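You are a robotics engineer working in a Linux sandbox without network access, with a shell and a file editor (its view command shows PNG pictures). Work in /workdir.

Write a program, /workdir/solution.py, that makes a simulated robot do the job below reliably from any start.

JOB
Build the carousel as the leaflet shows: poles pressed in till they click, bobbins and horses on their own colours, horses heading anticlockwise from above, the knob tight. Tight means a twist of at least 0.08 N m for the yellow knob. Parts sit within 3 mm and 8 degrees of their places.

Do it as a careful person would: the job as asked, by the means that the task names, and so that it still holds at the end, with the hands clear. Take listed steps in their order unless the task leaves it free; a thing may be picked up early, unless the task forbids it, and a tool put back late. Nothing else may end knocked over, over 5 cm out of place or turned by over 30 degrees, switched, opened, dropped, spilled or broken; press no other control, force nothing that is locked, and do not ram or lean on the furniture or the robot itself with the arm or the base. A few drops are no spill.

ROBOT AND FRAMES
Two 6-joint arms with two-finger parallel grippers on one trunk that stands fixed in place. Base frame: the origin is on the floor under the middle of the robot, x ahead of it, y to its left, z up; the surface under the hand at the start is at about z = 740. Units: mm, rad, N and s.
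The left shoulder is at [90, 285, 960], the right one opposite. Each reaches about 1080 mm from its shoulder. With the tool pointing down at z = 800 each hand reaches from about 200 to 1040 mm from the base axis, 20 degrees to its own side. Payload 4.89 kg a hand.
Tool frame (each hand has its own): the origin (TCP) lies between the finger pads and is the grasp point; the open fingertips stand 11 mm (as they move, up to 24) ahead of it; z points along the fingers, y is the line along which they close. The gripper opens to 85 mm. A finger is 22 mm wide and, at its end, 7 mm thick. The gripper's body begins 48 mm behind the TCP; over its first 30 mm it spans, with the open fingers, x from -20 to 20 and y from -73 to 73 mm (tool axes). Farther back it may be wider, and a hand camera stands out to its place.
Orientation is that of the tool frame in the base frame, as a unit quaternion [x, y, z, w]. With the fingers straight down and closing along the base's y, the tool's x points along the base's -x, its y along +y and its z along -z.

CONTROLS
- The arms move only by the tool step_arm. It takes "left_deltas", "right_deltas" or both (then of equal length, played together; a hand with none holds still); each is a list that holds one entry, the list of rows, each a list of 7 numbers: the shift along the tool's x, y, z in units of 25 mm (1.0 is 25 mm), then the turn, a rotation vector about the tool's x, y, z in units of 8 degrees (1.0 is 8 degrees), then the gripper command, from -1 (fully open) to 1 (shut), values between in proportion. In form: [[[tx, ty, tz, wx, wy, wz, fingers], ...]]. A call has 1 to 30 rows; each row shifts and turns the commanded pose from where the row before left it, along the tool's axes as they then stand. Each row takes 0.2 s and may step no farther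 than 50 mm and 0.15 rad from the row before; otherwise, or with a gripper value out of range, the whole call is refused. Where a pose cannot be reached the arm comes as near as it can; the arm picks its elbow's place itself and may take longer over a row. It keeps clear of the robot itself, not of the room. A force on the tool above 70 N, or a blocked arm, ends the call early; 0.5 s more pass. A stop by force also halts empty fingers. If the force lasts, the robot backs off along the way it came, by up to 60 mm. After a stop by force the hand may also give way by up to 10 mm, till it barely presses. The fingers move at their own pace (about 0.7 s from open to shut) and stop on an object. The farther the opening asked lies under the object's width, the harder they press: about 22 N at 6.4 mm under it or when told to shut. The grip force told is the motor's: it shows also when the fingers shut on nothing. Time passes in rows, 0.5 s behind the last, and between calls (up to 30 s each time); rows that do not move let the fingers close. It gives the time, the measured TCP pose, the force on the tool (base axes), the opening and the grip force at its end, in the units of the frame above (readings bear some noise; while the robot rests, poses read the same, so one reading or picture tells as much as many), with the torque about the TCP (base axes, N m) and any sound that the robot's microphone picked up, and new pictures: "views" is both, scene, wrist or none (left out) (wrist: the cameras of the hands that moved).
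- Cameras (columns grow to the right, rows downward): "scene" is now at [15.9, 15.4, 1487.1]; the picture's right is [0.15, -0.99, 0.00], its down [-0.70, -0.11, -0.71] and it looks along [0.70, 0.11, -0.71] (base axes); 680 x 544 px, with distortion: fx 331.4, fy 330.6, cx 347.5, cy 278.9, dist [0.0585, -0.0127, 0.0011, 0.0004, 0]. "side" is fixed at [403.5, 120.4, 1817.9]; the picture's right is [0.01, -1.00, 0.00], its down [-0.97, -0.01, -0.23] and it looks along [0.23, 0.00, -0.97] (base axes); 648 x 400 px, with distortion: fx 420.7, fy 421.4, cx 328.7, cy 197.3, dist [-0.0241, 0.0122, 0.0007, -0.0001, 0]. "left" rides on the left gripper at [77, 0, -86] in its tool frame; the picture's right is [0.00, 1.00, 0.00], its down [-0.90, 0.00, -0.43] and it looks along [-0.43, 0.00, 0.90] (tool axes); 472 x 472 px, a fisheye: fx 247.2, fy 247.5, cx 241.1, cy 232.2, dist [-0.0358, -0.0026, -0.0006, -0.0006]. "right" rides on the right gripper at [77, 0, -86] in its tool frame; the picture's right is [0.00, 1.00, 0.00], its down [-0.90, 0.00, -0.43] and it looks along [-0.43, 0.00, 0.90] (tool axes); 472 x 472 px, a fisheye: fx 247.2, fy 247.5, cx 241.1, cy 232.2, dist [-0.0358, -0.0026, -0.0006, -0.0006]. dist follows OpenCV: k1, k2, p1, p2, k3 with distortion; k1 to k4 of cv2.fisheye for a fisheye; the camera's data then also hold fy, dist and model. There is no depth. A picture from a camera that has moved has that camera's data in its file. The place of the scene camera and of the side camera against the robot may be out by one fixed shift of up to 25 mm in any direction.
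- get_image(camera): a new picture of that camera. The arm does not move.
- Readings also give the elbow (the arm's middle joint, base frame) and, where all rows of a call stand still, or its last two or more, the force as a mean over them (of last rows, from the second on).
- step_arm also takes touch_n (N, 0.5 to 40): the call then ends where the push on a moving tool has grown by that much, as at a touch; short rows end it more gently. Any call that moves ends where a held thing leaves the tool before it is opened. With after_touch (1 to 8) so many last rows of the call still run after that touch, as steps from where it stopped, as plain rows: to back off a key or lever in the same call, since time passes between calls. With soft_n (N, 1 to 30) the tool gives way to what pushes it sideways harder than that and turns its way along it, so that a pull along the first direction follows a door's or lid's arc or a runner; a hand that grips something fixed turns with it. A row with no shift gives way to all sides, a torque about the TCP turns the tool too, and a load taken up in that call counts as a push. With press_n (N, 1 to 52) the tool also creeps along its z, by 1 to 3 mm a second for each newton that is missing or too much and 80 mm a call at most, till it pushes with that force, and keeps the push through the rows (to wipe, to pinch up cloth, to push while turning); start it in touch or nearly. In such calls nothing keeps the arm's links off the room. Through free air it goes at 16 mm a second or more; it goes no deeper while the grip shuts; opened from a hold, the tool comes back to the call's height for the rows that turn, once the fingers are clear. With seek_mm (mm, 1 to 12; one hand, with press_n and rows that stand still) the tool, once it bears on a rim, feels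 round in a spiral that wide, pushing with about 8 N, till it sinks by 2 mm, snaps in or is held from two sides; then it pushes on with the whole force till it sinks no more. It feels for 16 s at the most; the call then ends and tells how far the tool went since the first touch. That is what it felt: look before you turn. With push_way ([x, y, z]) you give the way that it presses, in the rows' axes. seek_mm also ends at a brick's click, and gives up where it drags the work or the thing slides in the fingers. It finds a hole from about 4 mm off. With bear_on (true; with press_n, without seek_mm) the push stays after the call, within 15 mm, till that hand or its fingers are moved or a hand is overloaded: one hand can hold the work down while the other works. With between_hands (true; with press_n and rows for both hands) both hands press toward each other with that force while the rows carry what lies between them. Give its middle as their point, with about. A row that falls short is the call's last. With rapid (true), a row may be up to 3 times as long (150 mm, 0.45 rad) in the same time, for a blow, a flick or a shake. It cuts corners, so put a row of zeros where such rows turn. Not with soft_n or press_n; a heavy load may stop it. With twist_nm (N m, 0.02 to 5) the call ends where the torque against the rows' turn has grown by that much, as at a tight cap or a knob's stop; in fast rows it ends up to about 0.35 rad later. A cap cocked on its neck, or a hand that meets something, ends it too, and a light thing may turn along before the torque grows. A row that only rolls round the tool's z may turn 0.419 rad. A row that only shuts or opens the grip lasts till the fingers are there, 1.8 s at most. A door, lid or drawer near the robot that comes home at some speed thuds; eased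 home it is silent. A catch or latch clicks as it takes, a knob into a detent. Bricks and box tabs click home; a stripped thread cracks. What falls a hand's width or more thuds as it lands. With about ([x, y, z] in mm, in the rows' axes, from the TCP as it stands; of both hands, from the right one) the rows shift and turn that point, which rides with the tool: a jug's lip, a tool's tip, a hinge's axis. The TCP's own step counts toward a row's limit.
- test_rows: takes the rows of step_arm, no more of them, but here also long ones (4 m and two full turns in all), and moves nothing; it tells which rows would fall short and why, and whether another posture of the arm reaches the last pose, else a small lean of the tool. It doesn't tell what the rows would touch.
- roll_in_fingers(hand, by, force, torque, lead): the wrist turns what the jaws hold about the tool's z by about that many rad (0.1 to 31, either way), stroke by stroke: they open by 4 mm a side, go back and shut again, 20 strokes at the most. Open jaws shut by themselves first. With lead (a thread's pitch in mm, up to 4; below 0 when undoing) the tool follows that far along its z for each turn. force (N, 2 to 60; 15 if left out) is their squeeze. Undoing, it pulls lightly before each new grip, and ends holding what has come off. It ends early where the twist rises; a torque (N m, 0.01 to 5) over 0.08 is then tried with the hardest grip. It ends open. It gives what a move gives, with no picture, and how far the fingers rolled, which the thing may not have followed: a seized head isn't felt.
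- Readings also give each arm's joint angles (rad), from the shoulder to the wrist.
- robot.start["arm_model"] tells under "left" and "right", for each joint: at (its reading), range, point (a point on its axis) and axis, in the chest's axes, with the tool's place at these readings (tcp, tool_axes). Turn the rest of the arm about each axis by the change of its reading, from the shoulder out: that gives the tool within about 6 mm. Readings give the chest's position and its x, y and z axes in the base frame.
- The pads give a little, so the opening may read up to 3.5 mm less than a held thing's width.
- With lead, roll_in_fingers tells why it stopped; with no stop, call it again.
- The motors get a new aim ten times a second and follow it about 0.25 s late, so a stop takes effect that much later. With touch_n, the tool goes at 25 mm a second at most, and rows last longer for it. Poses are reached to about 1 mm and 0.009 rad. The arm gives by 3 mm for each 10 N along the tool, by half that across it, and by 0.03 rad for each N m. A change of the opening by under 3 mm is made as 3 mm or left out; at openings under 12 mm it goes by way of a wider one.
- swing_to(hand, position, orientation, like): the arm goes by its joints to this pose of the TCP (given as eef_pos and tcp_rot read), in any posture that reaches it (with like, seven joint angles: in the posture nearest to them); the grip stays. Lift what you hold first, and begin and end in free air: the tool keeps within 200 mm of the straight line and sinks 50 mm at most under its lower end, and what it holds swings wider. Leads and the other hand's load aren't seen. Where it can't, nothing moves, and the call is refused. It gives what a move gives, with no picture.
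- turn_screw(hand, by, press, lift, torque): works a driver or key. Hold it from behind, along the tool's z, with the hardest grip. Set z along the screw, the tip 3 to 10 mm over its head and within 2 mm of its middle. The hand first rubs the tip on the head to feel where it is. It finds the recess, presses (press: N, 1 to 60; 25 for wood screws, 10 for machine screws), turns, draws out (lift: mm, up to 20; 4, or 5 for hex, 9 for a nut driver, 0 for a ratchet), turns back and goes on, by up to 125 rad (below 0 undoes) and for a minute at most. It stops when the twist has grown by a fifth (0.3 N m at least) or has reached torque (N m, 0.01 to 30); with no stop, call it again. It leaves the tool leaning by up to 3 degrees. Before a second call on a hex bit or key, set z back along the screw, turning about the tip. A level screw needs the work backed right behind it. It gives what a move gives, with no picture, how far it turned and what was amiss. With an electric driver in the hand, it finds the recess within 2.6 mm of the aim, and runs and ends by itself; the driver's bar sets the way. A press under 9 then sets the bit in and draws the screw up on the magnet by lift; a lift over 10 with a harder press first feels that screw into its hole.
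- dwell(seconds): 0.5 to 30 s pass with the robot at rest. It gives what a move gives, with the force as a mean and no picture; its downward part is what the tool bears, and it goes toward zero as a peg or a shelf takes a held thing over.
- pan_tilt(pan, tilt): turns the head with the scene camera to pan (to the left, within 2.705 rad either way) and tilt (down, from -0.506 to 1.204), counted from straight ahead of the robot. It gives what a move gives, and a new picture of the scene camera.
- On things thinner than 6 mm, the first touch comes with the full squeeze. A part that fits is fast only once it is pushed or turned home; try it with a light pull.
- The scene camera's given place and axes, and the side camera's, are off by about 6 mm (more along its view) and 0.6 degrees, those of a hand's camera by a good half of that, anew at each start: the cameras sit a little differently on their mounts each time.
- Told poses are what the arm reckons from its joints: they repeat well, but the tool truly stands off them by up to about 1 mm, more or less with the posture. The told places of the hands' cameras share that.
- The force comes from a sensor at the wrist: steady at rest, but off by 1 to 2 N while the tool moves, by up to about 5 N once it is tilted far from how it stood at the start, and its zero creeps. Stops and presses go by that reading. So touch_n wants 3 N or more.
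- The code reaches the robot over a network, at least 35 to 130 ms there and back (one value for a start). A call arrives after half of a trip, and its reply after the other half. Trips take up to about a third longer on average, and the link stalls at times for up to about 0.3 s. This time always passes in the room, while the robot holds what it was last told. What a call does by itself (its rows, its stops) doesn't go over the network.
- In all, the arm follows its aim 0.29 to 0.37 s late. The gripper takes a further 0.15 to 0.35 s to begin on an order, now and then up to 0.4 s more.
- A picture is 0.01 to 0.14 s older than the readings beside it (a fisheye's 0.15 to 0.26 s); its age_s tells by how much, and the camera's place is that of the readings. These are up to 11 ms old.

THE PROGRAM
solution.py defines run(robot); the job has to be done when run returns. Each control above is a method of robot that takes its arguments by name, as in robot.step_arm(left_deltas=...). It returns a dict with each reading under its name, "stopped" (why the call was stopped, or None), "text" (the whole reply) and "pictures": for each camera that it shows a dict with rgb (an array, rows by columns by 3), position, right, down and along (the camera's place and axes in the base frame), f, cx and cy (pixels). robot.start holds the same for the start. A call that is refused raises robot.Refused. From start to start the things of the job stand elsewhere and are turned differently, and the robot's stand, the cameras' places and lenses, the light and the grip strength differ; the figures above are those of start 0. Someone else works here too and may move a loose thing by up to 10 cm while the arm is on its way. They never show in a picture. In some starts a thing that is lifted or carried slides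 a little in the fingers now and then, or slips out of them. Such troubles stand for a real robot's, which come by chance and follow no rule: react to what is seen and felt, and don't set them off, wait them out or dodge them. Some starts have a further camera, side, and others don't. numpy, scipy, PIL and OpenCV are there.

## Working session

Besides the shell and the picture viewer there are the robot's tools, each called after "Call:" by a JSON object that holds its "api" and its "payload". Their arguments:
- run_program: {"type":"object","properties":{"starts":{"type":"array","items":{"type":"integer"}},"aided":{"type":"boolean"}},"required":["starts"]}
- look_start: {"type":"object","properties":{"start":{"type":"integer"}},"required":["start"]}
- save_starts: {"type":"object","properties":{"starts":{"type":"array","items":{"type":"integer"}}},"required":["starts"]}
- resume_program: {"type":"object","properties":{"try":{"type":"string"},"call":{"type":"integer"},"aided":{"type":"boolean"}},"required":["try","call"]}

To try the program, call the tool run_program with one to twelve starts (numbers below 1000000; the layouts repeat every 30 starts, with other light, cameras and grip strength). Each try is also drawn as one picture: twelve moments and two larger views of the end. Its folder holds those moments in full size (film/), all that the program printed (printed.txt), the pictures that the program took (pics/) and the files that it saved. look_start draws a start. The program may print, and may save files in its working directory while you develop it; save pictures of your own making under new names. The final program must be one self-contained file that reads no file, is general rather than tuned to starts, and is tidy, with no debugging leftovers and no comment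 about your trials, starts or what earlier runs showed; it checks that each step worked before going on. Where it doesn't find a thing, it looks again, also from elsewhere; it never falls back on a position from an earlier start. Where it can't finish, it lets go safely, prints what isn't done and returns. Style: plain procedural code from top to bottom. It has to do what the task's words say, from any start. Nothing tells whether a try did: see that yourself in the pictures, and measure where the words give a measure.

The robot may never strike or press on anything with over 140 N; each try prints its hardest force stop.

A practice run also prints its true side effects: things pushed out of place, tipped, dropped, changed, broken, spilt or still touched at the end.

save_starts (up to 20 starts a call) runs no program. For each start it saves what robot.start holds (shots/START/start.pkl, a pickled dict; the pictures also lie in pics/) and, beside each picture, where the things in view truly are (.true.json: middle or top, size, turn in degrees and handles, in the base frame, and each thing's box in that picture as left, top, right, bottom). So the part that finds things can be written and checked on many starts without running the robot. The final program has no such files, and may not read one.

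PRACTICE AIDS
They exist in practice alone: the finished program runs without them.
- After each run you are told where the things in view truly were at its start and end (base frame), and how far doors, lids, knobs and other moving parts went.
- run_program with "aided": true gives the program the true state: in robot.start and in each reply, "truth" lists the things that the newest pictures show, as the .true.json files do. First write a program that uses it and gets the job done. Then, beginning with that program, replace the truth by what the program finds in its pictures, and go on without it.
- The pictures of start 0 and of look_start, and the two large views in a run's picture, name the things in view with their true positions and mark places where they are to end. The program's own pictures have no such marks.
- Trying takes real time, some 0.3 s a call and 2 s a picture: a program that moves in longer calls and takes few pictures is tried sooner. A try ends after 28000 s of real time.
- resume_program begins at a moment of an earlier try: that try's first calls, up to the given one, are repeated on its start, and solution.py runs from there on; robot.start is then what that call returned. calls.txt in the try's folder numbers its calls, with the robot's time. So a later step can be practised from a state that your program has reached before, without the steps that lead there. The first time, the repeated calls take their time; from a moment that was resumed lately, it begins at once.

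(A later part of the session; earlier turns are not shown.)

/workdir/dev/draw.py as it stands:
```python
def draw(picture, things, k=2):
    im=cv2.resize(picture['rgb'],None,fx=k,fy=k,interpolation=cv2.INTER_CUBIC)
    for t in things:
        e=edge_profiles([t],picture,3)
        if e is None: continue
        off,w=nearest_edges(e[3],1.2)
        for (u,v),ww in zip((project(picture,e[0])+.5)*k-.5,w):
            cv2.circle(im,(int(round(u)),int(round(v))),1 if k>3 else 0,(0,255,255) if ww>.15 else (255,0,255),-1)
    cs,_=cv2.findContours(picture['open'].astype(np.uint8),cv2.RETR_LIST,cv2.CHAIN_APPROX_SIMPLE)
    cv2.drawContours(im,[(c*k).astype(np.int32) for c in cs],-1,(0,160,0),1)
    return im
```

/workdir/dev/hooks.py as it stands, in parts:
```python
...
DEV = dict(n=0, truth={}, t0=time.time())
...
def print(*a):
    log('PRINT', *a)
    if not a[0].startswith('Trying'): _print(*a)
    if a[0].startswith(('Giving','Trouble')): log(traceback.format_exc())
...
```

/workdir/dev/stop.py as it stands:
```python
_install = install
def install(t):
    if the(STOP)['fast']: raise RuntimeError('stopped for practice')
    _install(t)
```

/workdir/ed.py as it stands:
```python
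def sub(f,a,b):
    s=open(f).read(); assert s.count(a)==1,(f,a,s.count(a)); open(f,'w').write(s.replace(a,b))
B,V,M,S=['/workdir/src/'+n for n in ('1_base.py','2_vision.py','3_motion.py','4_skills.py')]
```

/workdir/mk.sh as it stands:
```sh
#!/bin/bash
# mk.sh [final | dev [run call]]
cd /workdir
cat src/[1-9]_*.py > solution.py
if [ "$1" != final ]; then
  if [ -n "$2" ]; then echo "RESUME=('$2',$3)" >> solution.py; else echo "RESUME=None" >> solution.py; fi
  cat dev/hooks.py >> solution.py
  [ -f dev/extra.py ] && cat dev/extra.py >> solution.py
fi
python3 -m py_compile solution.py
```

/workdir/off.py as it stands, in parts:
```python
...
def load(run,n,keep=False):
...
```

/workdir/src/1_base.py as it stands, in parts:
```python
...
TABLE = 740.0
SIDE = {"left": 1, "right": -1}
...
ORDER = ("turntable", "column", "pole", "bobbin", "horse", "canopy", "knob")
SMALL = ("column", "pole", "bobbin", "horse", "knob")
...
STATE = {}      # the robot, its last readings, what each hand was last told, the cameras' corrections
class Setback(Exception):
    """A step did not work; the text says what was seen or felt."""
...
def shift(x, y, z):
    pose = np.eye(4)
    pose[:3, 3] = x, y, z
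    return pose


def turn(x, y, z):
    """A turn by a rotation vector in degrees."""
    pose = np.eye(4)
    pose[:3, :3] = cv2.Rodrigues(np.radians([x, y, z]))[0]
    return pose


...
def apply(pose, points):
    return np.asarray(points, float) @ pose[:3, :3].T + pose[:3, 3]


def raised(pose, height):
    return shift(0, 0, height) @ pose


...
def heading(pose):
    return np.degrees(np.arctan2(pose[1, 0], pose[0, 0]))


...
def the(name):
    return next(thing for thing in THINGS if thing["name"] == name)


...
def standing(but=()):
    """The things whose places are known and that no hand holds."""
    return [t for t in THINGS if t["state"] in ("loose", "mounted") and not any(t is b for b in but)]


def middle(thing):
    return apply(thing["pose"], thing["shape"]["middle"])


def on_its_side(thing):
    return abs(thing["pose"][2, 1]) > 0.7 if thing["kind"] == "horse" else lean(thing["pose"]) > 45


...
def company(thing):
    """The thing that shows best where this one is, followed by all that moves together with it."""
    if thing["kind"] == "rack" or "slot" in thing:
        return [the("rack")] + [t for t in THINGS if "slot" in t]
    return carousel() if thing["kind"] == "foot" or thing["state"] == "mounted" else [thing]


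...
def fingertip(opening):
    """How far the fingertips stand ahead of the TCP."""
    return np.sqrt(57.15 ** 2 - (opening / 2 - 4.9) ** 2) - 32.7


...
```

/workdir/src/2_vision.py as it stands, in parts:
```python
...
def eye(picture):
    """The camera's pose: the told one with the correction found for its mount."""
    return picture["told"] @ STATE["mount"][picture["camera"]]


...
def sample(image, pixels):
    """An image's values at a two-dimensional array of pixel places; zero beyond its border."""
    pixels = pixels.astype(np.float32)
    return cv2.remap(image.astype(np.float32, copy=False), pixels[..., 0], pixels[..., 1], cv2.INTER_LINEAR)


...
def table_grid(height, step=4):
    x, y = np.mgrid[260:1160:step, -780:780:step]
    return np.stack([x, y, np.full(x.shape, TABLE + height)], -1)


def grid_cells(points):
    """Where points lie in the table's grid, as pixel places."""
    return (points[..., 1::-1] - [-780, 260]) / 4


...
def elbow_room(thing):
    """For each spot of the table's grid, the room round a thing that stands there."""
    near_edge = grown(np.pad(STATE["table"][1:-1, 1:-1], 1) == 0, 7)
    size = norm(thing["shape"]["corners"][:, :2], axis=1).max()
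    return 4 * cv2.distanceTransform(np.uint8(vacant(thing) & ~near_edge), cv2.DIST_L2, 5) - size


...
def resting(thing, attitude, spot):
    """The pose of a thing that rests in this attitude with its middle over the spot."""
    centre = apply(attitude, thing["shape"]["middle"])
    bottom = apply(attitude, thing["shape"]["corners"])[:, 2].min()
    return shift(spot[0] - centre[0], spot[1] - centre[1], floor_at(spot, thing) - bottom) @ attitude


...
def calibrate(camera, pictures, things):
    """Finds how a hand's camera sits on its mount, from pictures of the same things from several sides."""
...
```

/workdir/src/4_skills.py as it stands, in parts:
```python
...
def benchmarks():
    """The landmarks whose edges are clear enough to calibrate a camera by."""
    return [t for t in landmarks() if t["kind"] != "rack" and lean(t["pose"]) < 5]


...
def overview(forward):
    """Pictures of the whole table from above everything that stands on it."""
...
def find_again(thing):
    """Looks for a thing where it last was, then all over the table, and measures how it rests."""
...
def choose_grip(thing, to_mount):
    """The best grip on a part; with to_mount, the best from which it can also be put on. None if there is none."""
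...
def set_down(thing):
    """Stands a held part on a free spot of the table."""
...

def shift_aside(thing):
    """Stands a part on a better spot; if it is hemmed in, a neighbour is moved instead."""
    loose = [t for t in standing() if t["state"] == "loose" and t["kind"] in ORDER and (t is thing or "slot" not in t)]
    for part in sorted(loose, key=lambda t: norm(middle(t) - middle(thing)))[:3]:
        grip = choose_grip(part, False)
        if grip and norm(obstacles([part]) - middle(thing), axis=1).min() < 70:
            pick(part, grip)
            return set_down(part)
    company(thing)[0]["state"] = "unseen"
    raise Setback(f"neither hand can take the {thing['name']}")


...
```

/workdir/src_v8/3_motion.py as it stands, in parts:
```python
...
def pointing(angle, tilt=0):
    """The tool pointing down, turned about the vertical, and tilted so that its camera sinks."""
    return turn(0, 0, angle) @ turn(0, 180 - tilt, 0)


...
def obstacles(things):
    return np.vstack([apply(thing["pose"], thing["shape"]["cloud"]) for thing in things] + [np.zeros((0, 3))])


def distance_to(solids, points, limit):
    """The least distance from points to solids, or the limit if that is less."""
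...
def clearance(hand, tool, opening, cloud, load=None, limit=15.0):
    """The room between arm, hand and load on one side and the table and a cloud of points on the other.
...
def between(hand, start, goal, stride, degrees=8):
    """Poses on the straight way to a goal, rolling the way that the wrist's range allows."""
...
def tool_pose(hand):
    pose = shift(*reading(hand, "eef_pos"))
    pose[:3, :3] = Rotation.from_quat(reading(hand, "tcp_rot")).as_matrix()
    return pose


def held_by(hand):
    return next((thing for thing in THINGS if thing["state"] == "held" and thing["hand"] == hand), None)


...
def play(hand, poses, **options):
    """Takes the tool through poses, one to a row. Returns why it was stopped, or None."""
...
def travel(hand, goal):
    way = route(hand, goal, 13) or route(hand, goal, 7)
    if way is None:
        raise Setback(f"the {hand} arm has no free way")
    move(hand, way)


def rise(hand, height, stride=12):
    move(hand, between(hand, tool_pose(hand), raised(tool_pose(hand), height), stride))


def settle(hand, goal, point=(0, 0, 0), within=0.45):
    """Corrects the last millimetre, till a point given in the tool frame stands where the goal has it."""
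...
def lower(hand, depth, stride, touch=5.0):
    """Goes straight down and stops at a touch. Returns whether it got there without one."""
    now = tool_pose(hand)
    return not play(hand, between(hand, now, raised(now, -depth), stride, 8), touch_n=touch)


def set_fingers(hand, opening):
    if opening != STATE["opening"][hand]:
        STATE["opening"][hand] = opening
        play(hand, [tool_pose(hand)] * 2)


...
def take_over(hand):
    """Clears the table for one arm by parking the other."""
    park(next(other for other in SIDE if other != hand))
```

Call:
{"api": "run_program", "payload": {"starts": [3025,3326,3627,3928,4229,4500,4801,5102,5403,5704]}}

```text
start 3025: the program ran to its end; ended at 865 s after 356 calls; force stops 0; side effects: none; picture: runs/034_start3025/film.png
truly, at the start (base frame, mm): carousel foot middle [810.0, -42.0, 853.0], turned -87.0 degrees; carousel turntable middle [815.0, 191.0, 758.0], turned -69.0 degrees; centre column middle [596.0, 330.0, 792.0], turned -52.0 degrees; red bobbin middle [559.0, -320.0, 750.0], turned -81.0 degrees; red horse middle [617.0, 182.0, 769.0], turned -3.0 degrees; yellow bobbin middle [612.0, -330.0, 761.0], turned 37.0 degrees; yellow horse middle [604.0, -109.0, 769.0], turned -131.0 degrees; green bobbin middle [680.0, -110.0, 753.0], turned 155.0 degrees; green horse middle [639.0, 448.0, 769.0], turned 104.0 degrees; purple bobbin middle [618.0, -437.0, 758.0], turned 91.0 degrees; purple horse middle [625.0, -16.0, 769.0], turned 13.0 degrees; orange bobbin middle [611.0, -249.0, 755.0], turned 140.0 degrees; orange horse middle [845.0, 452.0, 769.0], turned 22.0 degrees; striped canopy middle [765.0, -265.0, 766.0], turned -85.0 degrees; white pole middle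 [706.0, -463.0, 805.0], turned -94.0 degrees; white pole middle [743.0, -466.0, 805.0], turned -94.0 degrees
truly, at the end (base frame, mm): carousel foot middle [810.0, -42.0, 853.0], turned -87.0 degrees; carousel turntable middle [810.0, -42.0, 777.0], turned -68.0 degrees; centre column middle [614.0, 213.0, 757.0], turned -83.0 degrees; red bobbin middle [559.0, -320.0, 750.0], turned -81.0 degrees; red horse middle [617.0, 180.0, 770.0], turned 2.0 degrees; yellow bobbin middle [612.0, -330.0, 761.0], turned 37.0 degrees; yellow horse middle [604.0, -109.0, 769.0], turned -131.0 degrees; green bobbin middle [680.0, -110.0, 753.0], turned 155.0 degrees; green horse middle [639.0, 448.0, 769.0], turned 104.0 degrees; purple bobbin middle [618.0, -437.0, 758.0], turned 91.0 degrees; purple horse middle [625.0, -16.0, 769.0], turned 13.0 degrees; orange bobbin middle [611.0, -249.0, 755.0], turned 140.0 degrees; orange horse middle [845.0, 452.0, 769.0], turned 22.0 degrees; striped canopy middle [765.0, -265.0, 766.0], turned -85.0 degrees; white pole middle [706.0, -463.0, 805.0], turned -94.0 degrees; white pole middle [743.0, -466.0, 805.0], turned -94.0 degrees
Trying again: the column slipped out of the fingers.
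Trying again: neither hand can take the column.
Trying again: neither hand can take the column.
Trying again: neither hand can take the column.
Trying again: neither hand can take the column.
Trying again: neither hand can take the column.
Trying again: neither hand can take the column.
Trying again: neither hand can take the column.
Trying again: neither hand can take the column.
Trying again: neither hand can take the column.
Trying again: neither hand can take the column.
Trying again: neither hand can take the column.
Trying again: neither hand can take the column.
Giving up: neither hand can take the column. Not done: column, first pole, second pole, third pole, fourth pole, fifth pole, red bobbin, green bobbin, orange bobbin, purple bobbin, yellow bobbin, red horse, green horse, orange horse, purple horse, yellow horse, canopy, knob.

start 3326: the program ran to its end; ended at 1818 s after 765 calls; force stops 0; side effects: none; picture: runs/034_start3326/film.png
truly, at the start (base frame, mm): carousel foot middle [580.0, -85.0, 853.0], turned -90.0 degrees; carousel turntable middle [631.0, 223.0, 758.0], turned -88.0 degrees; centre column middle [701.0, 394.0, 792.0], turned -112.0 degrees; red bobbin middle [498.0, -317.0, 750.0], turned -169.0 degrees; red horse middle [460.0, 204.0, 769.0], turned -114.0 degrees; yellow bobbin middle [387.0, -255.0, 761.0], turned -54.0 degrees; yellow horse middle [698.0, 35.0, 769.0], turned -10.0 degrees; green bobbin middle [533.0, -217.0, 753.0], turned -176.0 degrees; green horse middle [507.0, 430.0, 769.0], turned 151.0 degrees; purple bobbin middle [383.0, -390.0, 758.0], turned 126.0 degrees; purple horse middle [458.0, -237.0, 769.0], turned -143.0 degrees; orange bobbin middle [445.0, -510.0,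 755.0], turned 114.0 degrees; orange horse middle [395.0, 365.0, 769.0], turned -40.0 degrees; striped canopy middle [665.0, -310.0, 766.0], turned 177.0 degrees; white pole middle [502.0, -503.0, 805.0], turned -83.0 degrees; white pole middle [540.0, -499.0, 805.0], turned -83.0 degrees
truly, at the end (base frame, mm): carousel foot middle [582.0, -84.0, 853.0], turned -91.0 degrees; carousel turntable middle [582.0, -84.0, 777.0], turned -7.0 degrees; centre column middle [582.0, -84.0, 848.0], turned -162.0 degrees; red bobbin middle [573.0, -154.0, 795.0], turned -171.0 degrees; red horse middle [575.0, -154.0, 821.0], turned -6.0 degrees; yellow bobbin middle [645.0, -115.0, 806.0], turned -49.0 degrees; yellow horse middle [645.0, -112.0, 843.0], turned 66.0 degrees; green bobbin middle [629.0, -33.0, 798.0], turned -131.0 degrees; green horse middle [627.0, -32.0, 827.0], turned 138.0 degrees; purple bobbin middle [547.0, -23.0, 803.0], turned 127.0 degrees; purple horse middle [545.0, -24.0, 837.0], turned -151.0 degrees; orange bobbin middle [513.0, -97.0, 801.0], turned 134.0 degrees; orange horse middle [513.0, -101.0, 832.0], turned -79.0 degrees; striped canopy middle [582.0, -84.0, 926.0], turned 123.0 degrees; white pole middle [573.0, -154.0, 832.0], turned -67.0 degrees; white pole middle [645.0, -114.0, 832.0], turned -95.0 degrees
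Trying again: not where it was: orange bobbin.
Trying again: the orange bobbin slipped out of the fingers.
Trying again: the yellow horse slid in the fingers.
The carousel is built.

start 3627: the program ran to its end; ended at 1668 s after 716 calls; force stops 0; side effects: none; picture: runs/034_start3627/film.png
truly, at the start (base frame, mm): carousel foot middle [668.0, 36.0, 853.0], turned 93.0 degrees; carousel turntable middle [676.0, 249.0, 758.0], turned -4.0 degrees; centre column middle [598.0, 393.0, 792.0], turned -150.0 degrees; red bobbin middle [456.0, -259.0, 750.0], turned 108.0 degrees; red horse middle [444.0, 135.0, 769.0], turned 142.0 degrees; yellow bobbin middle [524.0, -175.0, 761.0], turned -54.0 degrees; yellow horse middle [592.0, -170.0, 769.0], turned 89.0 degrees; green bobbin middle [515.0, 52.0, 753.0], turned -169.0 degrees; green horse middle [471.0, 296.0, 769.0], turned -45.0 degrees; purple bobbin middle [524.0, -520.0, 758.0], turned 25.0 degrees; purple horse middle [472.0, -136.0, 769.0], turned -99.0 degrees; orange bobbin middle [598.0, -275.0, 755.0], turned 23.0 degrees; orange horse middle [520.0, 423.0, 769.0], turned 67.0 degrees; striped canopy middle [776.0, -182.0, 766.0], turned -92.0 degrees; white pole middle [564.0, -420.0, 805.0], turned -90.0 degrees; white pole middle [602.0, -420.0, 805.0], turned -90.0 degrees
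truly, at the end (base frame, mm): carousel foot middle [668.0, 36.0, 853.0], turned 93.0 degrees; carousel turntable middle [668.0, 36.0, 777.0], turned -8.0 degrees; centre column middle [668.0, 36.0, 848.0], turned -176.0 degrees; red bobbin middle [658.0, -33.0, 795.0], turned 154.0 degrees; red horse middle [660.0, -34.0, 821.0], turned -8.0 degrees; yellow bobbin middle [732.0, 5.0, 806.0], turned -52.0 degrees; yellow horse middle [732.0, 8.0, 843.0], turned 66.0 degrees; green bobbin middle [717.0, 86.0, 798.0], turned 170.0 degrees; green horse middle [715.0, 88.0, 827.0], turned 136.0 degrees; purple bobbin middle [635.0, 98.0, 803.0], turned 60.0 degrees; purple horse middle [632.0, 96.0, 837.0], turned -153.0 degrees; orange bobbin middle [599.0, 23.0, 801.0], turned 48.0 degrees; orange horse middle [599.0, 21.0, 832.0], turned -80.0 degrees; striped canopy middle [668.0, 36.0, 926.0], turned -158.0 degrees; white pole middle [659.0, -33.0, 832.0], turned -58.0 degrees; white pole middle [731.0, 5.0, 832.0], turned -66.0 degrees
The carousel is built.

start 3928: the program ran to its end; ended at 1666 s after 744 calls; force stops 0; side effects: none; picture: runs/034_start3928/film.png
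truly, at the start (base frame, mm): carousel foot middle [639.0, -108.0, 853.0], turned 10.0 degrees; carousel turntable middle [765.0, 171.0, 758.0], turned -180.0 degrees; centre column middle [666.0, 430.0, 792.0], turned -148.0 degrees; red bobbin middle [583.0, 38.0, 750.0], turned -136.0 degrees; red horse middle [511.0, 70.0, 769.0], turned -100.0 degrees; yellow bobbin middle [620.0, -564.0, 761.0], turned -33.0 degrees; yellow horse middle [847.0, 0.0, 769.0], turned -70.0 degrees; green bobbin middle [578.0, -508.0, 753.0], turned 165.0 degrees; green horse middle [891.0, 375.0, 769.0], turned -170.0 degrees; purple bobbin middle [579.0, -438.0, 758.0], turned -162.0 degrees; purple horse middle [574.0, 247.0, 769.0], turned 166.0 degrees; orange bobbin middle [546.0, -239.0, 755.0], turned 123.0 degrees; orange horse middle [597.0, 105.0, 769.0], turned -132.0 degrees; striped canopy middle [928.0, -241.0, 766.0], turned -1.0 degrees; white pole middle [671.0, -398.0, 805.0], turned -127.0 degrees; white pole middle [701.0, -421.0, 805.0], turned -127.0 degrees
truly, at the end (base frame, mm): carousel foot middle [639.0, -108.0, 853.0], turned 10.0 degrees; carousel turntable middle [639.0, -108.0, 777.0], turned -150.0 degrees; centre column middle [639.0, -109.0, 848.0], turned 168.0 degrees; red bobbin middle [603.0, -48.0, 795.0], turned -170.0 degrees; red horse middle [601.0, -50.0, 821.0], turned -150.0 degrees; yellow bobbin middle [570.0, -123.0, 806.0], turned -21.0 degrees; yellow horse middle [571.0, -125.0, 843.0], turned -77.0 degrees; green bobbin middle [632.0, -178.0, 798.0], turned -128.0 degrees; green horse middle [635.0, -179.0, 827.0], turned -5.0 degrees; purple bobbin middle [702.0, -137.0, 803.0], turned -121.0 degrees; purple horse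 middle [703.0, -135.0, 837.0], turned 66.0 degrees; orange bobbin middle [685.0, -57.0, 801.0], turned 117.0 degrees; orange horse middle [684.0, -55.0, 832.0], turned 139.0 degrees; striped canopy middle [639.0, -108.0, 926.0], turned 0.0 degrees; white pole middle [603.0, -48.0, 832.0], turned -99.0 degrees; white pole middle [570.0, -123.0, 832.0], turned -108.0 degrees
Trying again: not where it was: purple bobbin.
The carousel is built.

start 4229: the program ran to its end; ended at 1651 s after 715 calls; force stops 0; side effects: none; picture: runs/034_start4229/film.png
truly, at the start (base frame, mm): carousel foot middle [700.0, -81.0, 853.0], turned -90.0 degrees; carousel turntable middle [711.0, 187.0, 758.0], turned -174.0 degrees; centre column middle [544.0, 400.0, 792.0], turned 157.0 degrees; red bobbin middle [525.0, 105.0, 750.0], turned 151.0 degrees; red horse middle [531.0, 165.0, 769.0], turned -154.0 degrees; yellow bobbin middle [595.0, -210.0, 761.0], turned -176.0 degrees; yellow horse middle [504.0, 323.0, 769.0], turned 49.0 degrees; green bobbin middle [580.0, -446.0, 753.0], turned 156.0 degrees; green horse middle [697.0, 431.0, 769.0], turned -119.0 degrees; purple bobbin middle [461.0, -340.0, 758.0], turned 90.0 degrees; purple horse middle [539.0, -80.0, 769.0], turned 52.0 degrees; orange bobbin middle [467.0, -151.0, 755.0], turned 98.0 degrees; orange horse middle [688.0, 338.0, 769.0], turned -13.0 degrees; striped canopy middle [930.0, -224.0, 766.0], turned 84.0 degrees; white pole middle [676.0, -482.0, 805.0], turned -103.0 degrees; white pole middle [713.0, -490.0, 805.0], turned -103.0 degrees
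truly, at the end (base frame, mm): carousel foot middle [701.0, -80.0, 853.0], turned -90.0 degrees; carousel turntable middle [700.0, -80.0, 777.0], turned -161.0 degrees; centre column middle [700.0, -80.0, 848.0], turned 105.0 degrees; red bobbin middle [678.0, -14.0, 795.0], turned 139.0 degrees; red horse middle [675.0, -14.0, 821.0], turned -162.0 degrees; yellow bobbin middle [630.0, -81.0, 806.0], turned -176.0 degrees; yellow horse middle [630.0, -83.0, 843.0], turned -86.0 degrees; green bobbin middle [679.0, -147.0, 798.0], turned -161.0 degrees; green horse middle [681.0, -147.0, 827.0], turned -15.0 degrees; purple bobbin middle [757.0, -120.0, 803.0], turned 99.0 degrees; purple horse middle [758.0, -118.0, 837.0], turned 57.0 degrees; orange bobbin middle [756.0, -38.0, 801.0], turned 69.0 degrees; orange horse middle [755.0, -37.0, 832.0], turned 130.0 degrees; striped canopy middle [700.0, -80.0, 926.0], turned 72.0 degrees; white pole middle [679.0, -147.0, 832.0], turned -67.0 degrees; white pole middle [757.0, -121.0, 832.0], turned -75.0 degrees
Trying again: not where it was: green bobbin.
The carousel is built.

start 4500: the program ran to its end; ended at 1768 s after 774 calls; force stops 0; side effects: none; picture: runs/034_start4500/film.png
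truly, at the start (base frame, mm): carousel foot middle [744.0, 40.0, 853.0], turned -94.0 degrees; carousel turntable middle [755.0, 301.0, 758.0], turned 6.0 degrees; centre column middle [567.0, 440.0, 792.0], turned -18.0 degrees; red bobbin middle [515.0, -142.0, 750.0], turned -115.0 degrees; red horse middle [588.0, 67.0, 769.0], turned 50.0 degrees; yellow bobbin middle [647.0, -82.0, 761.0], turned 49.0 degrees; yellow horse middle [523.0, 278.0, 769.0], turned 134.0 degrees; green bobbin middle [577.0, -299.0, 753.0], turned -141.0 degrees; green horse middle [545.0, 490.0, 769.0], turned -179.0 degrees; purple bobbin middle [592.0, -60.0, 758.0], turned -175.0 degrees; purple horse middle [651.0, 575.0, 769.0], turned 129.0 degrees; orange bobbin middle [526.0, -20.0, 755.0], turned -177.0 degrees; orange horse middle [588.0, 210.0, 769.0], turned -16.0 degrees; striped canopy middle [777.0, -174.0, 766.0], turned 89.0 degrees; white pole middle [638.0, -332.0, 805.0], turned -88.0 degrees; white pole middle [676.0, -330.0, 805.0], turned -88.0 degrees
truly, at the end (base frame, mm): carousel foot middle [744.0, 40.0, 853.0], turned -94.0 degrees; carousel turntable middle [744.0, 40.0, 777.0], turned 61.0 degrees; centre column middle [744.0, 40.0, 848.0], turned -69.0 degrees; red bobbin middle [804.0, 6.0, 795.0], turned -77.0 degrees; red horse middle [805.0, 8.0, 821.0], turned 63.0 degrees; yellow bobbin middle [796.0, 88.0, 806.0], turned 89.0 degrees; yellow horse middle [793.0, 90.0, 843.0], turned 133.0 degrees; green bobbin middle [714.0, 103.0, 798.0], turned -158.0 degrees; green horse middle [712.0, 102.0, 827.0], turned -155.0 degrees; purple bobbin middle [674.0, 32.0, 803.0], turned -175.0 degrees; purple horse middle [674.0, 28.0, 837.0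], turned -84.0 degrees; orange bobbin middle [730.0, -29.0, 801.0], turned -173.0 degrees; orange horse middle [732.0, -29.0, 832.0], turned -8.0 degrees; striped canopy middle [744.0, 40.0, 926.0], turned 15.0 degrees; white pole middle [714.0, 103.0, 832.0], turned -24.0 degrees; white pole middle [674.0, 32.0, 832.0], turned -41.0 degrees
Trying again: the green bobbin slipped out of the fingers.
Trying again: not where it was: green bobbin.
The carousel is built.

start 4801: the program ran to its end; ended at 1628 s after 705 calls; force stops 0; side effects: none; picture: runs/034_start4801/film.png
truly, at the start (base frame, mm): carousel foot middle [680.0, -85.0, 853.0], turned -90.0 degrees; carousel turntable middle [749.0, 161.0, 758.0], turned -1.0 degrees; centre column middle [608.0, 302.0, 792.0], turned 93.0 degrees; red bobbin middle [799.0, 27.0, 750.0], turned 122.0 degrees; red horse middle [604.0, 384.0, 769.0], turned 90.0 degrees; yellow bobbin middle [467.0, -259.0, 761.0], turned 114.0 degrees; yellow horse middle [490.0, 3.0, 769.0], turned -97.0 degrees; green bobbin middle [543.0, -33.0, 753.0], turned -155.0 degrees; green horse middle [491.0, 395.0, 769.0], turned 163.0 degrees; purple bobbin middle [571.0, -484.0, 758.0], turned -28.0 degrees; purple horse middle [504.0, -115.0, 769.0], turned -89.0 degrees; orange bobbin middle [461.0, -123.0, 755.0], turned 138.0 degrees; orange horse middle [519.0, 217.0, 769.0], turned 9.0 degrees; striped canopy middle [600.0, -291.0, 766.0], turned -93.0 degrees; white pole middle [720.0, -548.0, 805.0], turned -55.0 degrees; white pole middle [751.0, -526.0, 805.0], turned -55.0 degrees
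truly, at the end (base frame, mm): carousel foot middle [680.0, -85.0, 853.0], turned -90.0 degrees; carousel turntable middle [680.0, -85.0, 777.0], turned 65.0 degrees; centre column middle [680.0, -85.0, 848.0], turned 55.0 degrees; red bobbin middle [743.0, -114.0, 795.0], turned 72.0 degrees; red horse middle [744.0, -113.0, 821.0], turned 65.0 degrees; yellow bobbin middle [727.0, -34.0, 806.0], turned 120.0 degrees; yellow horse middle [725.0, -32.0, 843.0], turned 137.0 degrees; green bobbin middle [645.0, -23.0, 798.0], turned -156.0 degrees; green horse middle [644.0, -25.0, 827.0], turned -151.0 degrees; purple bobbin middle [611.0, -98.0, 803.0], turned 14.0 degrees; purple horse middle [611.0, -100.0, 837.0], turned -77.0 degrees; orange bobbin middle [671.0, -154.0, 801.0], turned 101.0 degrees; orange horse middle [673.0, -155.0, 832.0], turned -5.0 degrees; striped canopy middle [680.0, -85.0, 926.0], turned 175.0 degrees; white pole middle [743.0, -115.0, 832.0], turned 15.0 degrees; white pole middle [727.0, -34.0, 832.0], turned -14.0 degrees
Trying again: not where it was: knob.
The carousel is built.

start 5102: the program ran to its end; ended at 1645 s after 715 calls; force stops 0; side effects: none; picture: runs/034_start5102/film.png
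truly, at the start (base frame, mm): carousel foot middle [688.0, 21.0, 853.0], turned -92.0 degrees; carousel turntable middle [734.0, 224.0, 758.0], turned 2.0 degrees; centre column middle [592.0, 179.0, 792.0], turned 31.0 degrees; red bobbin middle [846.0, -38.0, 750.0], turned 129.0 degrees; red horse middle [573.0, 327.0, 769.0], turned 148.0 degrees; yellow bobbin middle [503.0, 130.0, 761.0], turned 126.0 degrees; yellow horse middle [523.0, -121.0, 769.0], turned -94.0 degrees; green bobbin middle [467.0, -86.0, 753.0], turned 109.0 degrees; green horse middle [508.0, 206.0, 769.0], turned -57.0 degrees; purple bobbin middle [485.0, -253.0, 758.0], turned -177.0 degrees; purple horse middle [719.0, 439.0, 769.0], turned -160.0 degrees; orange bobbin middle [514.0, -197.0, 755.0], turned -11.0 degrees; orange horse middle [545.0, 76.0, 769.0], turned 175.0 degrees; striped canopy middle [678.0, -199.0, 766.0], turned 179.0 degrees; white pole middle [698.0, -356.0, 805.0], turned -113.0 degrees; white pole middle [733.0, -371.0, 805.0], turned -113.0 degrees
truly, at the end (base frame, mm): carousel foot middle [688.0, 22.0, 853.0], turned -92.0 degrees; carousel turntable middle [688.0, 22.0, 777.0], turned 69.0 degrees; centre column middle [688.0, 22.0, 848.0], turned 17.0 degrees; red bobbin middle [753.0, -3.0, 795.0], turned 134.0 degrees; red horse middle [753.0, -1.0, 821.0], turned 70.0 degrees; yellow bobbin middle [731.0, 76.0, 806.0], turned 110.0 degrees; yellow horse middle [729.0, 78.0, 843.0], turned 141.0 degrees; green bobbin middle [649.0, 81.0, 798.0], turned 127.0 degrees; green horse middle [647.0, 80.0, 827.0], turned -148.0 degrees; purple bobbin middle [621.0, 3.0, 803.0], turned -161.0 degrees; purple horse middle [621.0, 2.0, 837.0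], turned -75.0 degrees; orange bobbin middle [684.0, -48.0, 801.0], turned 4.0 degrees; orange horse middle [687.0, -48.0, 832.0], turned -3.0 degrees; striped canopy middle [688.0, 22.0, 926.0], turned 99.0 degrees; white pole middle [753.0, -3.0, 832.0], turned -82.0 degrees; white pole middle [650.0, 80.0, 832.0], turned -97.0 degrees
The carousel is built.

start 5403: the program ran to its end; ended at 1636 s after 718 calls; force stops 0; side effects: none; picture: runs/034_start5403/film.png
truly, at the start (base frame, mm): carousel foot middle [686.0, 64.0, 853.0], turned -87.0 degrees; carousel turntable middle [716.0, 278.0, 758.0], turned -2.0 degrees; centre column middle [544.0, 479.0, 792.0], turned 22.0 degrees; red bobbin middle [542.0, 88.0, 750.0], turned 119.0 degrees; red horse middle [479.0, 21.0, 769.0], turned -91.0 degrees; yellow bobbin middle [535.0, -260.0, 761.0], turned 132.0 degrees; yellow horse middle [461.0, 241.0, 769.0], turned -103.0 degrees; green bobbin middle [552.0, 38.0, 753.0], turned 49.0 degrees; green horse middle [814.0, 509.0, 769.0], turned -81.0 degrees; purple bobbin middle [612.0, -309.0, 758.0], turned 146.0 degrees; purple horse middle [632.0, 434.0, 769.0], turned -150.0 degrees; orange bobbin middle [578.0, 192.0, 755.0], turned 34.0 degrees; orange horse middle [478.0, 332.0, 769.0], turned -100.0 degrees; striped canopy middle [675.0, -170.0, 766.0], turned -89.0 degrees; white pole middle [737.0, -337.0, 805.0], turned -99.0 degrees; white pole middle [774.0, -343.0, 805.0], turned -99.0 degrees
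truly, at the end (base frame, mm): carousel foot middle [686.0, 64.0, 853.0], turned -88.0 degrees; carousel turntable middle [686.0, 63.0, 777.0], turned -12.0 degrees; centre column middle [686.0, 63.0, 848.0], turned -31.0 degrees; red bobbin middle [671.0, -5.0, 795.0], turned 87.0 degrees; red horse middle [673.0, -5.0, 821.0], turned -10.0 degrees; yellow bobbin middle [746.0, 28.0, 806.0], turned 133.0 degrees; yellow horse middle [747.0, 31.0, 843.0], turned 60.0 degrees; green bobbin middle [737.0, 110.0, 798.0], turned 81.0 degrees; green horse middle [736.0, 112.0, 827.0], turned 134.0 degrees; purple bobbin middle [657.0, 127.0, 803.0], turned -154.0 degrees; purple horse middle [656.0, 127.0, 837.0], turned -156.0 degrees; orange bobbin middle [616.0, 57.0, 801.0], turned 18.0 degrees; orange horse middle [617.0, 53.0, 832.0], turned -84.0 degrees; striped canopy middle [686.0, 64.0, 926.0], turned 178.0 degrees; white pole middle [671.0, -5.0, 832.0], turned -62.0 degrees; white pole middle [746.0, 28.0, 832.0], turned -71.0 degrees
The carousel is built.

start 5704: the program ran to its end; ended at 2046 s after 903 calls; force stops 0; side effects: none; picture: runs/034_start5704/film.png
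truly, at the start (base frame, mm): carousel foot middle [738.0, 52.0, 853.0], turned -97.0 degrees; carousel turntable middle [770.0, 288.0, 758.0], turned -67.0 degrees; centre column middle [731.0, 452.0, 792.0], turned -103.0 degrees; red bobbin middle [554.0, -80.0, 750.0], turned 125.0 degrees; red horse middle [580.0, 263.0, 769.0], turned 129.0 degrees; yellow bobbin middle [523.0, -275.0, 761.0], turned -46.0 degrees; yellow horse middle [558.0, 78.0, 769.0], turned 113.0 degrees; green bobbin middle [509.0, -396.0, 753.0], turned -122.0 degrees; green horse middle [565.0, 380.0, 769.0], turned -36.0 degrees; purple bobbin middle [611.0, -196.0, 758.0], turned 154.0 degrees; purple horse middle [616.0, 172.0, 769.0], turned -91.0 degrees; orange bobbin middle [743.0, -387.0, 755.0], turned 11.0 degrees; orange horse middle [684.0, 558.0, 769.0], turned -170.0 degrees; striped canopy middle [780.0, -166.0, 766.0], turned -96.0 degrees; white pole middle [664.0, -320.0, 805.0], turned -90.0 degrees; white pole middle [702.0, -320.0, 805.0], turned -90.0 degrees
truly, at the end (base frame, mm): carousel foot middle [738.0, 53.0, 853.0], turned -97.0 degrees; carousel turntable middle [738.0, 52.0, 777.0], turned -75.0 degrees; centre column middle [738.0, 52.0, 848.0], turned -142.0 degrees; red bobbin middle [671.0, 34.0, 795.0], turned 163.0 degrees; red horse middle [671.0, 31.0, 821.0], turned -73.0 degrees; yellow bobbin middle [735.0, -17.0, 806.0], turned -72.0 degrees; yellow horse middle [737.0, -18.0, 843.0], turned -1.0 degrees; green bobbin middle [803.0, 26.0, 798.0], turned -172.0 degrees; green horse middle [804.0, 29.0, 827.0], turned 72.0 degrees; purple bobbin middle [782.0, 106.0, 803.0], turned -152.0 degrees; purple horse middle [781.0, 109.0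, 837.0], turned 141.0 degrees; orange bobbin middle [701.0, 110.0, 801.0], turned 44.0 degrees; orange horse middle [699.0, 109.0, 832.0], turned -145.0 degrees; striped canopy middle [739.0, 53.0, 926.0], turned -165.0 degrees; white pole middle [671.0, 34.0, 832.0], turned -45.0 degrees; white pole middle [735.0, -18.0, 832.0], turned -53.0 degrees
Trying again: the green horse slipped out of the fingers.
Trying again: the green horse is not quite where it was.
Trying again: the green horse slid in the fingers.
Trying again: the orange horse slid in the fingers.
Trying again: the orange horse slid in the fingers.
Trying again: the orange horse slid in the fingers.
Trying again: the yellow horse slid in the fingers.
The carousel is built.
```

```bash
cd /workdir; cp -r src src_v9; python3 - <<'E'
import glob,cv2,numpy as np,os
P=[(int(os.path.basename(f).split('_')[0]),f) for f in sorted(glob.glob('runs/034_start3025/pics/*.png'))]
print([n for n,f in P][:45])
P=[p for p in P if p[0]>80][:12]
ims=[]
for n,f in P:
    c=cv2.resize(cv2.imread(f),(380,380),interpolation=cv2.INTER_AREA); cv2.putText(c,str(n),(2,14),0,0.5,(255,255,255),1); ims.append(c)
cv2.imwrite('v.png',np.vstack([np.hstack(ims[i:i+4]) for i in range(0,len(ims),4)]))
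E
```

```text
[0, 0, 0, 0, 4, 8, 11, 15, 19, 25, 28, 32, 36, 40, 44, 48, 54, 58, 61, 69, 72, 83, 86, 101, 106, 109, 123, 126, 130, 135, 138, 141, 146, 149, 152, 157, 160, 163, 168, 171, 174, 179, 182, 185, 190]
```

View /workdir/v.png

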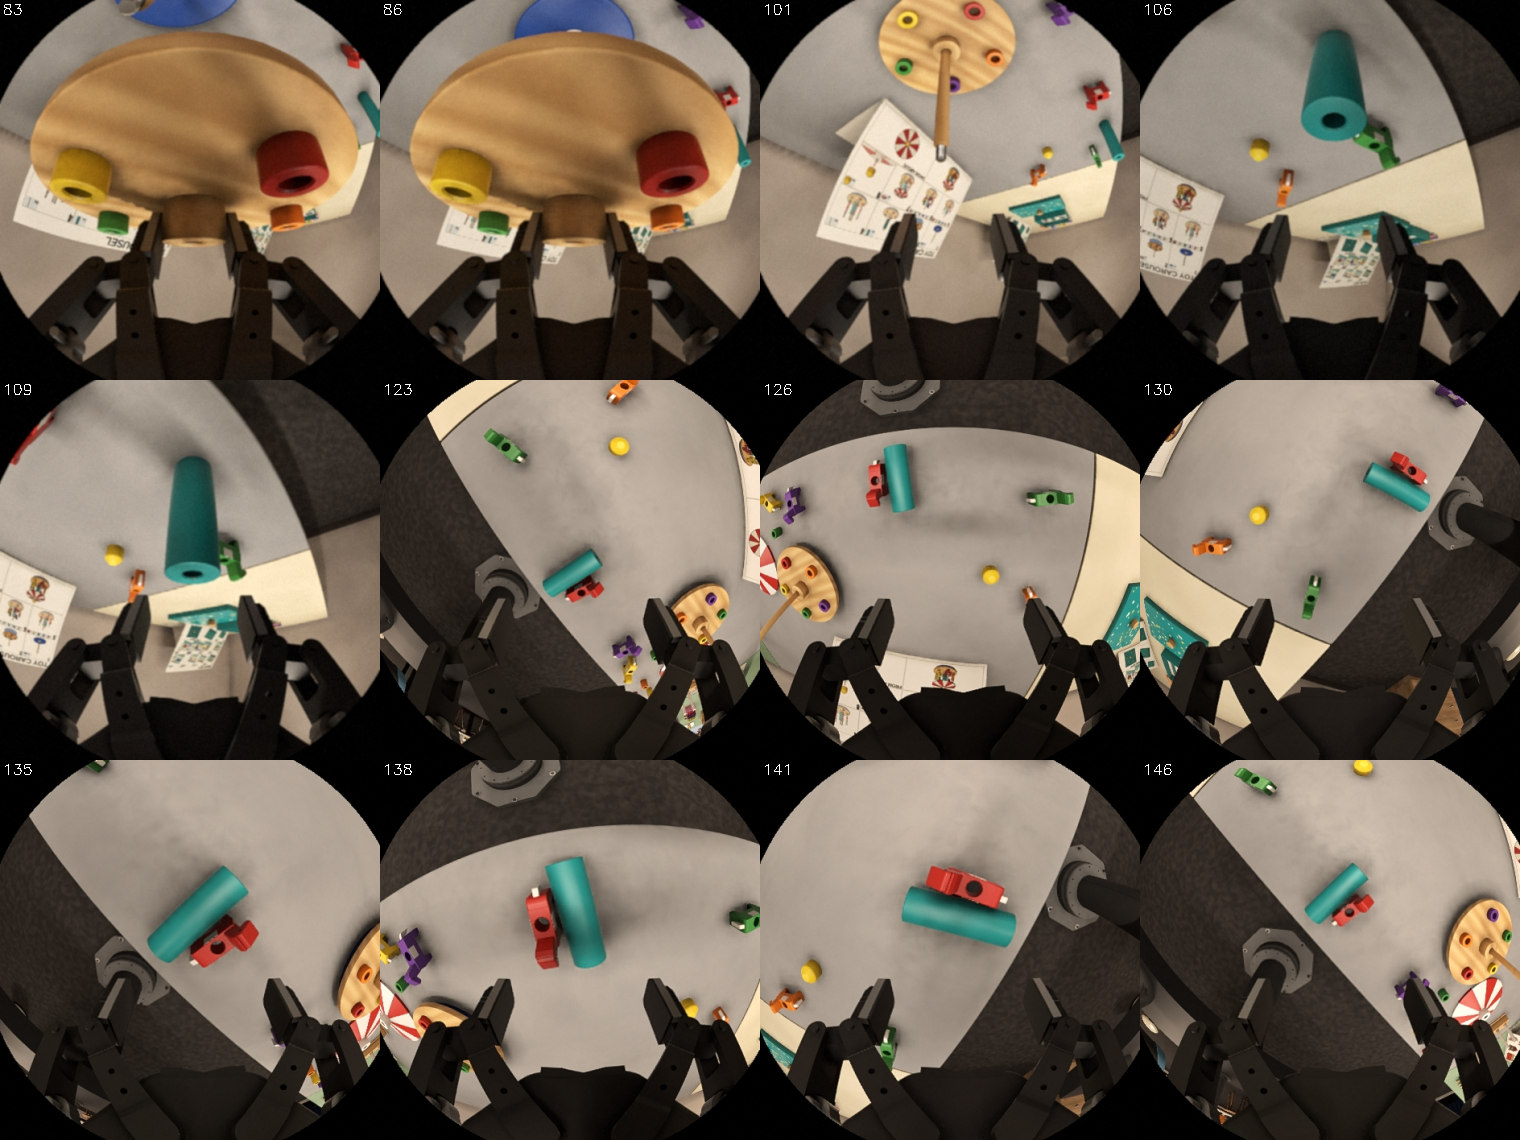

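```bash
cd /workdir; diff -r src src_v9 && cat > e.py <<'E'
from ed import *
sub(S,'''def shift_aside(thing):
    """Stands a part on a better spot; if it is hemmed in, a neighbour is moved instead."""
''','''def ways_out(thing):
    """The straight slides that take a part to where it can be gripped, the shortest first: a frame under
    the part that heads that way, and the shifts on the way. A part that could roll slides lengthwise only."""
    pose, cloud, body = thing["pose"], obstacles(standing()), obstacles([thing])
    rolls = on_its_side(thing) and thing["kind"] != "horse"
    lengthwise = heading(pose @ turn(0, 90 * rolls, 0))
    for length, angle in itertools.product(range(40, 141, 20), range(0, 360, 180 if rolls else 30)):
        frame = shift(*middle(thing)[:2], body[:, 2].min()) @ turn(0, 0, lengthwise + angle)
        steps = [shift(*frame[:3, 0] * distance) for distance in range(0, length + 1, 10)]
        rooms = [distance_to(thing["shape"]["solids"], apply(inv(step @ pose), cloud), 0) for step in steps]
        supported = sample(STATE["table"], grid_cells(apply(steps[-1] @ steps[1], [body]))).mean() > 0.95
        if supported and min(rooms) > rooms[0] - 4 and choose_grip(dict(thing, pose=steps[-3] @ pose), False):
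            yield frame, steps


def choose_push(thing):
    """A hand, its pose with shut fingers just behind a part, and the shift that pushes the part clear."""
    cloud, body = obstacles(standing()), obstacles([thing])
    for frame, steps in ways_out(thing):
        behind = apply(inv(frame), body)[:, 0].min() - 20
        for tilt, aside, angle, hand in itertools.product((0, 25, 45), (0, 7, -7), (0, 180, 90, 270), SIDE):
            tool = frame @ shift(behind, aside, 4 + tilt / 6) @ pointing(angle, tilt) @ shift(0, 0, -fingertip(0))
            poses = [raised(step @ tool, height) for height in (0, 40) for step in steps]
            if clearance(hand, tool, 0, body) > 2 and all(clearance(hand, pose, 0, cloud) > 2 for pose in poses):
                return hand, tool, steps[-1]
    raise Setback(f"neither hand can take the {thing['name']}")


def push_clear(thing):
    """Pushes a part gently out from between other things and finds where it has come to rest."""
    company(thing)[0]["state"] = "unseen"
    if "slot" in thing or thing["kind"] not in SMALL:
        raise Setback(f"neither hand can take the {thing['name']}")
    hand, tool, slide = choose_push(thing)
    take_over(hand)
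    set_fingers(hand, 0)
    travel(hand, raised(tool, 40))
    settle(hand, raised(tool, 40), within=1.0)
    if lower(hand, 40, 3, 4):
        play(hand, between(hand, tool_pose(hand), slide @ tool, 2), touch_n=6)
        thing["pose"] = slide @ thing["pose"]
    rise(hand, 40)
    find_again(thing)


def shift_aside(thing):
    """Stands a part on a better spot. If it is hemmed in, a neighbour is moved, or else it is pushed clear."""
''')
sub(S,'''            return set_down(part)
    company(thing)[0]["state"] = "unseen"
    raise Setback(f"neither hand can take the {thing['name']}")
''','''            return set_down(part)
    return push_clear(thing)
''')
E
python3 e.py; cat t10.py | head -20; cat > t17.py <<'E'
exec(open('/workdir/off.py').read())
import collections
rng=np.random.default_rng(int(sys.argv[1])); C=collections.Counter(); bad=[]; slow=0
runs=sorted(glob.glob('runs/02[789]_*')); t0=time.time()
while time.time()-t0<420:
    d=rng.choice(runs); run=os.path.basename(d)
    n=int(rng.choice([int(f[:-4]) for f in os.listdir(d+'/snap') if f[0].isdigit()]))
    if n<60: continue
    load(run,n); t=held_by('left') or held_by('right')
    if not t or t['kind'] not in SMALL: continue
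    t['state']='loose'; cloud=obstacles(standing([t])); cloud=cloud[cloud[:,2]<TABLE+45]
    a=rng.uniform(0,360); way=turn(0,0,a)@turn(*((90,0,0) if t['kind']=='horse' else (0,90,0)))
    spots=table_grid(0)[elbow_room(t)>45]; spots=spots[(spots[:,0]<830)]; s=spots[rng.integers(len(spots))].copy(); u=turn(0,0,a)[:3,1]
    gap=lambda s: distance_to(t['shape']['solids'],apply(inv(resting(t,way,s)),cloud),30)
    if gap(s)<3: continue
    k=0
    while gap(s)>0.7 and k<200: st=max(gap(s)*.7,.4); s=s+u*st; k+=st
    if k>=200 or not sample(STATE['table'],grid_cells(s[None,None])).all(): continue
    t['pose']=resting(t,way,s)
    other=min(standing([t]),key=lambda o:distance_to(t['shape']['solids'],apply(inv(t['pose']),obstacles([o])),30))['kind']
    if choose_grip(t,False): C['grip']+=1; continue
    loose=[x for x in standing() if x['state']=='loose' and x['kind'] in ORDER and (x is t or 'slot' not in x)]
    nb=any(choose_grip(p,False) and norm(obstacles([p])-middle(t),axis=1).min()<70 for p in sorted(loose,key=lambda x:norm(middle(x)-middle(t)))[1:3])
    t['state']='unseen'; t1=time.time()
    try: choose_push(t); r='push'
    except Setback: r='none'
    slow=max(slow,time.time()-t1); C[('nb+' if nb else '')+r]+=1
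    if r=='none' and not nb: bad.append((t['kind'],other))
print(C,collections.Counter(bad),'slowest',round(slow,1))
E
export OMP_NUM_THREADS=1 OPENBLAS_NUM_THREADS=1; (python3 t17.py 0 & python3 t17.py 1; wait)
```

```text
from off import *
import collections
def loadstate(run,n):
    d=pickle.load(open(rundir(run)+'/snap/state%d.pkl'%n,'rb'))
    for t,b,l in zip(THINGS,BASE,d['things']):
        t.clear(); t['shape']=b['shape']; t.update(l)
        if 'sockets' in t:
            k=tuple(t['sockets'])
            if k not in _tt: _tt[k]=turntable_shape(k)
            t['shape']=_tt[k]
    STATE.update(d['state'])
from off import _tt
def installs(run):
    seen=set()
    for l in open(rundir(run)+'/log.txt'):
        m=re.match(r'===== (.*) call (\d+)',l)
        if m and m[1] not in seen: seen.add(m[1]); yield m[1],int(m[2])
if __name__=='__main__':
  for run in sorted(os.listdir('runs')):
    if run[:3] not in sys.argv[1:]: continue
Counter({'grip': 412, 'push': 82, 'nb+push': 59, 'none': 31, 'nb+none': 19}) Counter({('bobbin', 'turntable'): 10, ('bobbin', 'leaflet'): 5, ('bobbin', 'horse'): 4, ('pole', 'foot'): 2, ('knob', 'leaflet'): 2, ('knob', 'rack'): 1, ('pole', 'rack'): 1, ('column', 'horse'): 1, ('column', 'neighbour'): 1, ('bobbin', 'neighbour'): 1, ('pole', 'leaflet'): 1, ('knob', 'turntable'): 1, ('pole', 'neighbour'): 1}) slowest 3.2
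Counter({'grip': 427, 'push': 79, 'nb+push': 51, 'none': 44, 'nb+none': 19}) Counter({('bobbin', 'turntable'): 12, ('bobbin', 'neighbour'): 6, ('knob', 'turntable'): 5, ('bobbin', 'leaflet'): 4, ('bobbin', 'horse'): 3, ('knob', 'neighbour'): 3, ('knob', 'leaflet'): 2, ('pole', 'foot'): 2, ('bobbin', 'rack'): 2, ('pole', 'leaflet'): 2, ('knob', 'rack'): 1, ('horse', 'neighbour'): 1, ('column', 'neighbour'): 1}) slowest 3.3
```

```bash
cd /workdir; ls runs/030_start25/snap | grep state | head -3; cat > dev/extra.py <<'E'
_restore = restore
def restore(d):
    _restore(d); DEV['fix'] = 1
_persist = persist
def persist(step, *a):
    if DEV.pop('fix', 0):
        STATE.update(tint={}, opening={h: 85 for h in SIDE}, mount={c: np.eye(4) for c in ('scene', *SIDE)})
        the('turntable').update(state='mounted', fast=True, pose=shift(810, -42, TABLE + 19.5) @ turn(0, 0, heading(the('turntable')['pose']) + 1))
        the('column').update(state='unseen', hold=np.eye(4), pose=shift(614, 213, TABLE))
        P = STATE['overview'] = overview(0)
        for h in SIDE: calibrate(h, [p for p in P if p['camera'] == h], benchmarks())
        for h in SIDE: _persist(calibrate_closely, h)
    return _persist(step, *a)
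E
cat dev/stop.py >> dev/extra.py; echo "STOP='column'" >> dev/extra.py; ./mk.sh dev 030_start25 47
```

```text
state138.pkl
state76.pkl
```

```bash
cd /workdir; ls runs/030_start25/snap | grep state; grep "=====" runs/030_start25/log.txt | head -3
```

```text
state138.pkl
state76.pkl
===== turntable call 76 real 249
===== column call 138 real 356
```

```bash
cd /workdir; n=$(grep "===== turntable" runs/029_start85/log.txt | head -1 | awk '{print $4}'); echo $n; ./mk.sh dev 029_start85 $n
```

```text
47
```

Call:
{"api": "resume_program", "payload": {"try": "034_start3025", "call": 123, "aided": true}}

```text
start 3025: the program ran to its end; ended at 613 s after 132 calls; force stops 0; side effects: none; picture: runs/035_start3025/film.png
truly, at the start (base frame, mm): carousel foot middle [810.0, -42.0, 853.0], turned -87.0 degrees; carousel turntable middle [815.0, 191.0, 758.0], turned -69.0 degrees; centre column middle [596.0, 330.0, 792.0], turned -52.0 degrees; red bobbin middle [559.0, -320.0, 750.0], turned -81.0 degrees; red horse middle [617.0, 182.0, 769.0], turned -3.0 degrees; yellow bobbin middle [612.0, -330.0, 761.0], turned 37.0 degrees; yellow horse middle [604.0, -109.0, 769.0], turned -131.0 degrees; green bobbin middle [680.0, -110.0, 753.0], turned 155.0 degrees; green horse middle [639.0, 448.0, 769.0], turned 104.0 degrees; purple bobbin middle [618.0, -437.0, 758.0], turned 91.0 degrees; purple horse middle [625.0, -16.0, 769.0], turned 13.0 degrees; orange bobbin middle [611.0, -249.0, 755.0], turned 140.0 degrees; orange horse middle [845.0, 452.0, 769.0], turned 22.0 degrees; striped canopy middle [765.0, -265.0, 766.0], turned -85.0 degrees; white pole middle [706.0, -463.0, 805.0], turned -94.0 degrees; white pole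 middle [743.0, -466.0, 805.0], turned -94.0 degrees
truly, at the end (base frame, mm): carousel foot middle [810.0, -42.0, 853.0], turned -87.0 degrees; carousel turntable middle [810.0, -42.0, 777.0], turned -68.0 degrees; centre column middle [810.0, -43.0, 848.0], turned -73.0 degrees; red bobbin middle [559.0, -320.0, 750.0], turned -81.0 degrees; red horse middle [617.0, 180.0, 770.0], turned 2.0 degrees; yellow bobbin middle [612.0, -330.0, 761.0], turned 37.0 degrees; yellow horse middle [604.0, -109.0, 769.0], turned -131.0 degrees; green bobbin middle [680.0, -110.0, 753.0], turned 155.0 degrees; green horse middle [639.0, 448.0, 769.0], turned 104.0 degrees; purple bobbin middle [618.0, -437.0, 758.0], turned 91.0 degrees; purple horse middle [625.0, -16.0, 769.0], turned 13.0 degrees; orange bobbin middle [611.0, -249.0, 755.0], turned 140.0 degrees; orange horse middle [845.0, 452.0, 769.0], turned 22.0 degrees; striped canopy middle [765.0, -265.0, 766.0], turned -85.0 degrees; white pole middle [706.0, -463.0, 805.0], turned -94.0 degrees; white pole middle [743.0, -466.0, 805.0], turned -94.0 degrees
CRASH ]: raise RuntimeError('stopped for practice')
                          ^^^^^^^^^^^^^^^^^^^^^^^^^^^^^^^^^^^^^^^^^^
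RuntimeError: stopped for practice
```

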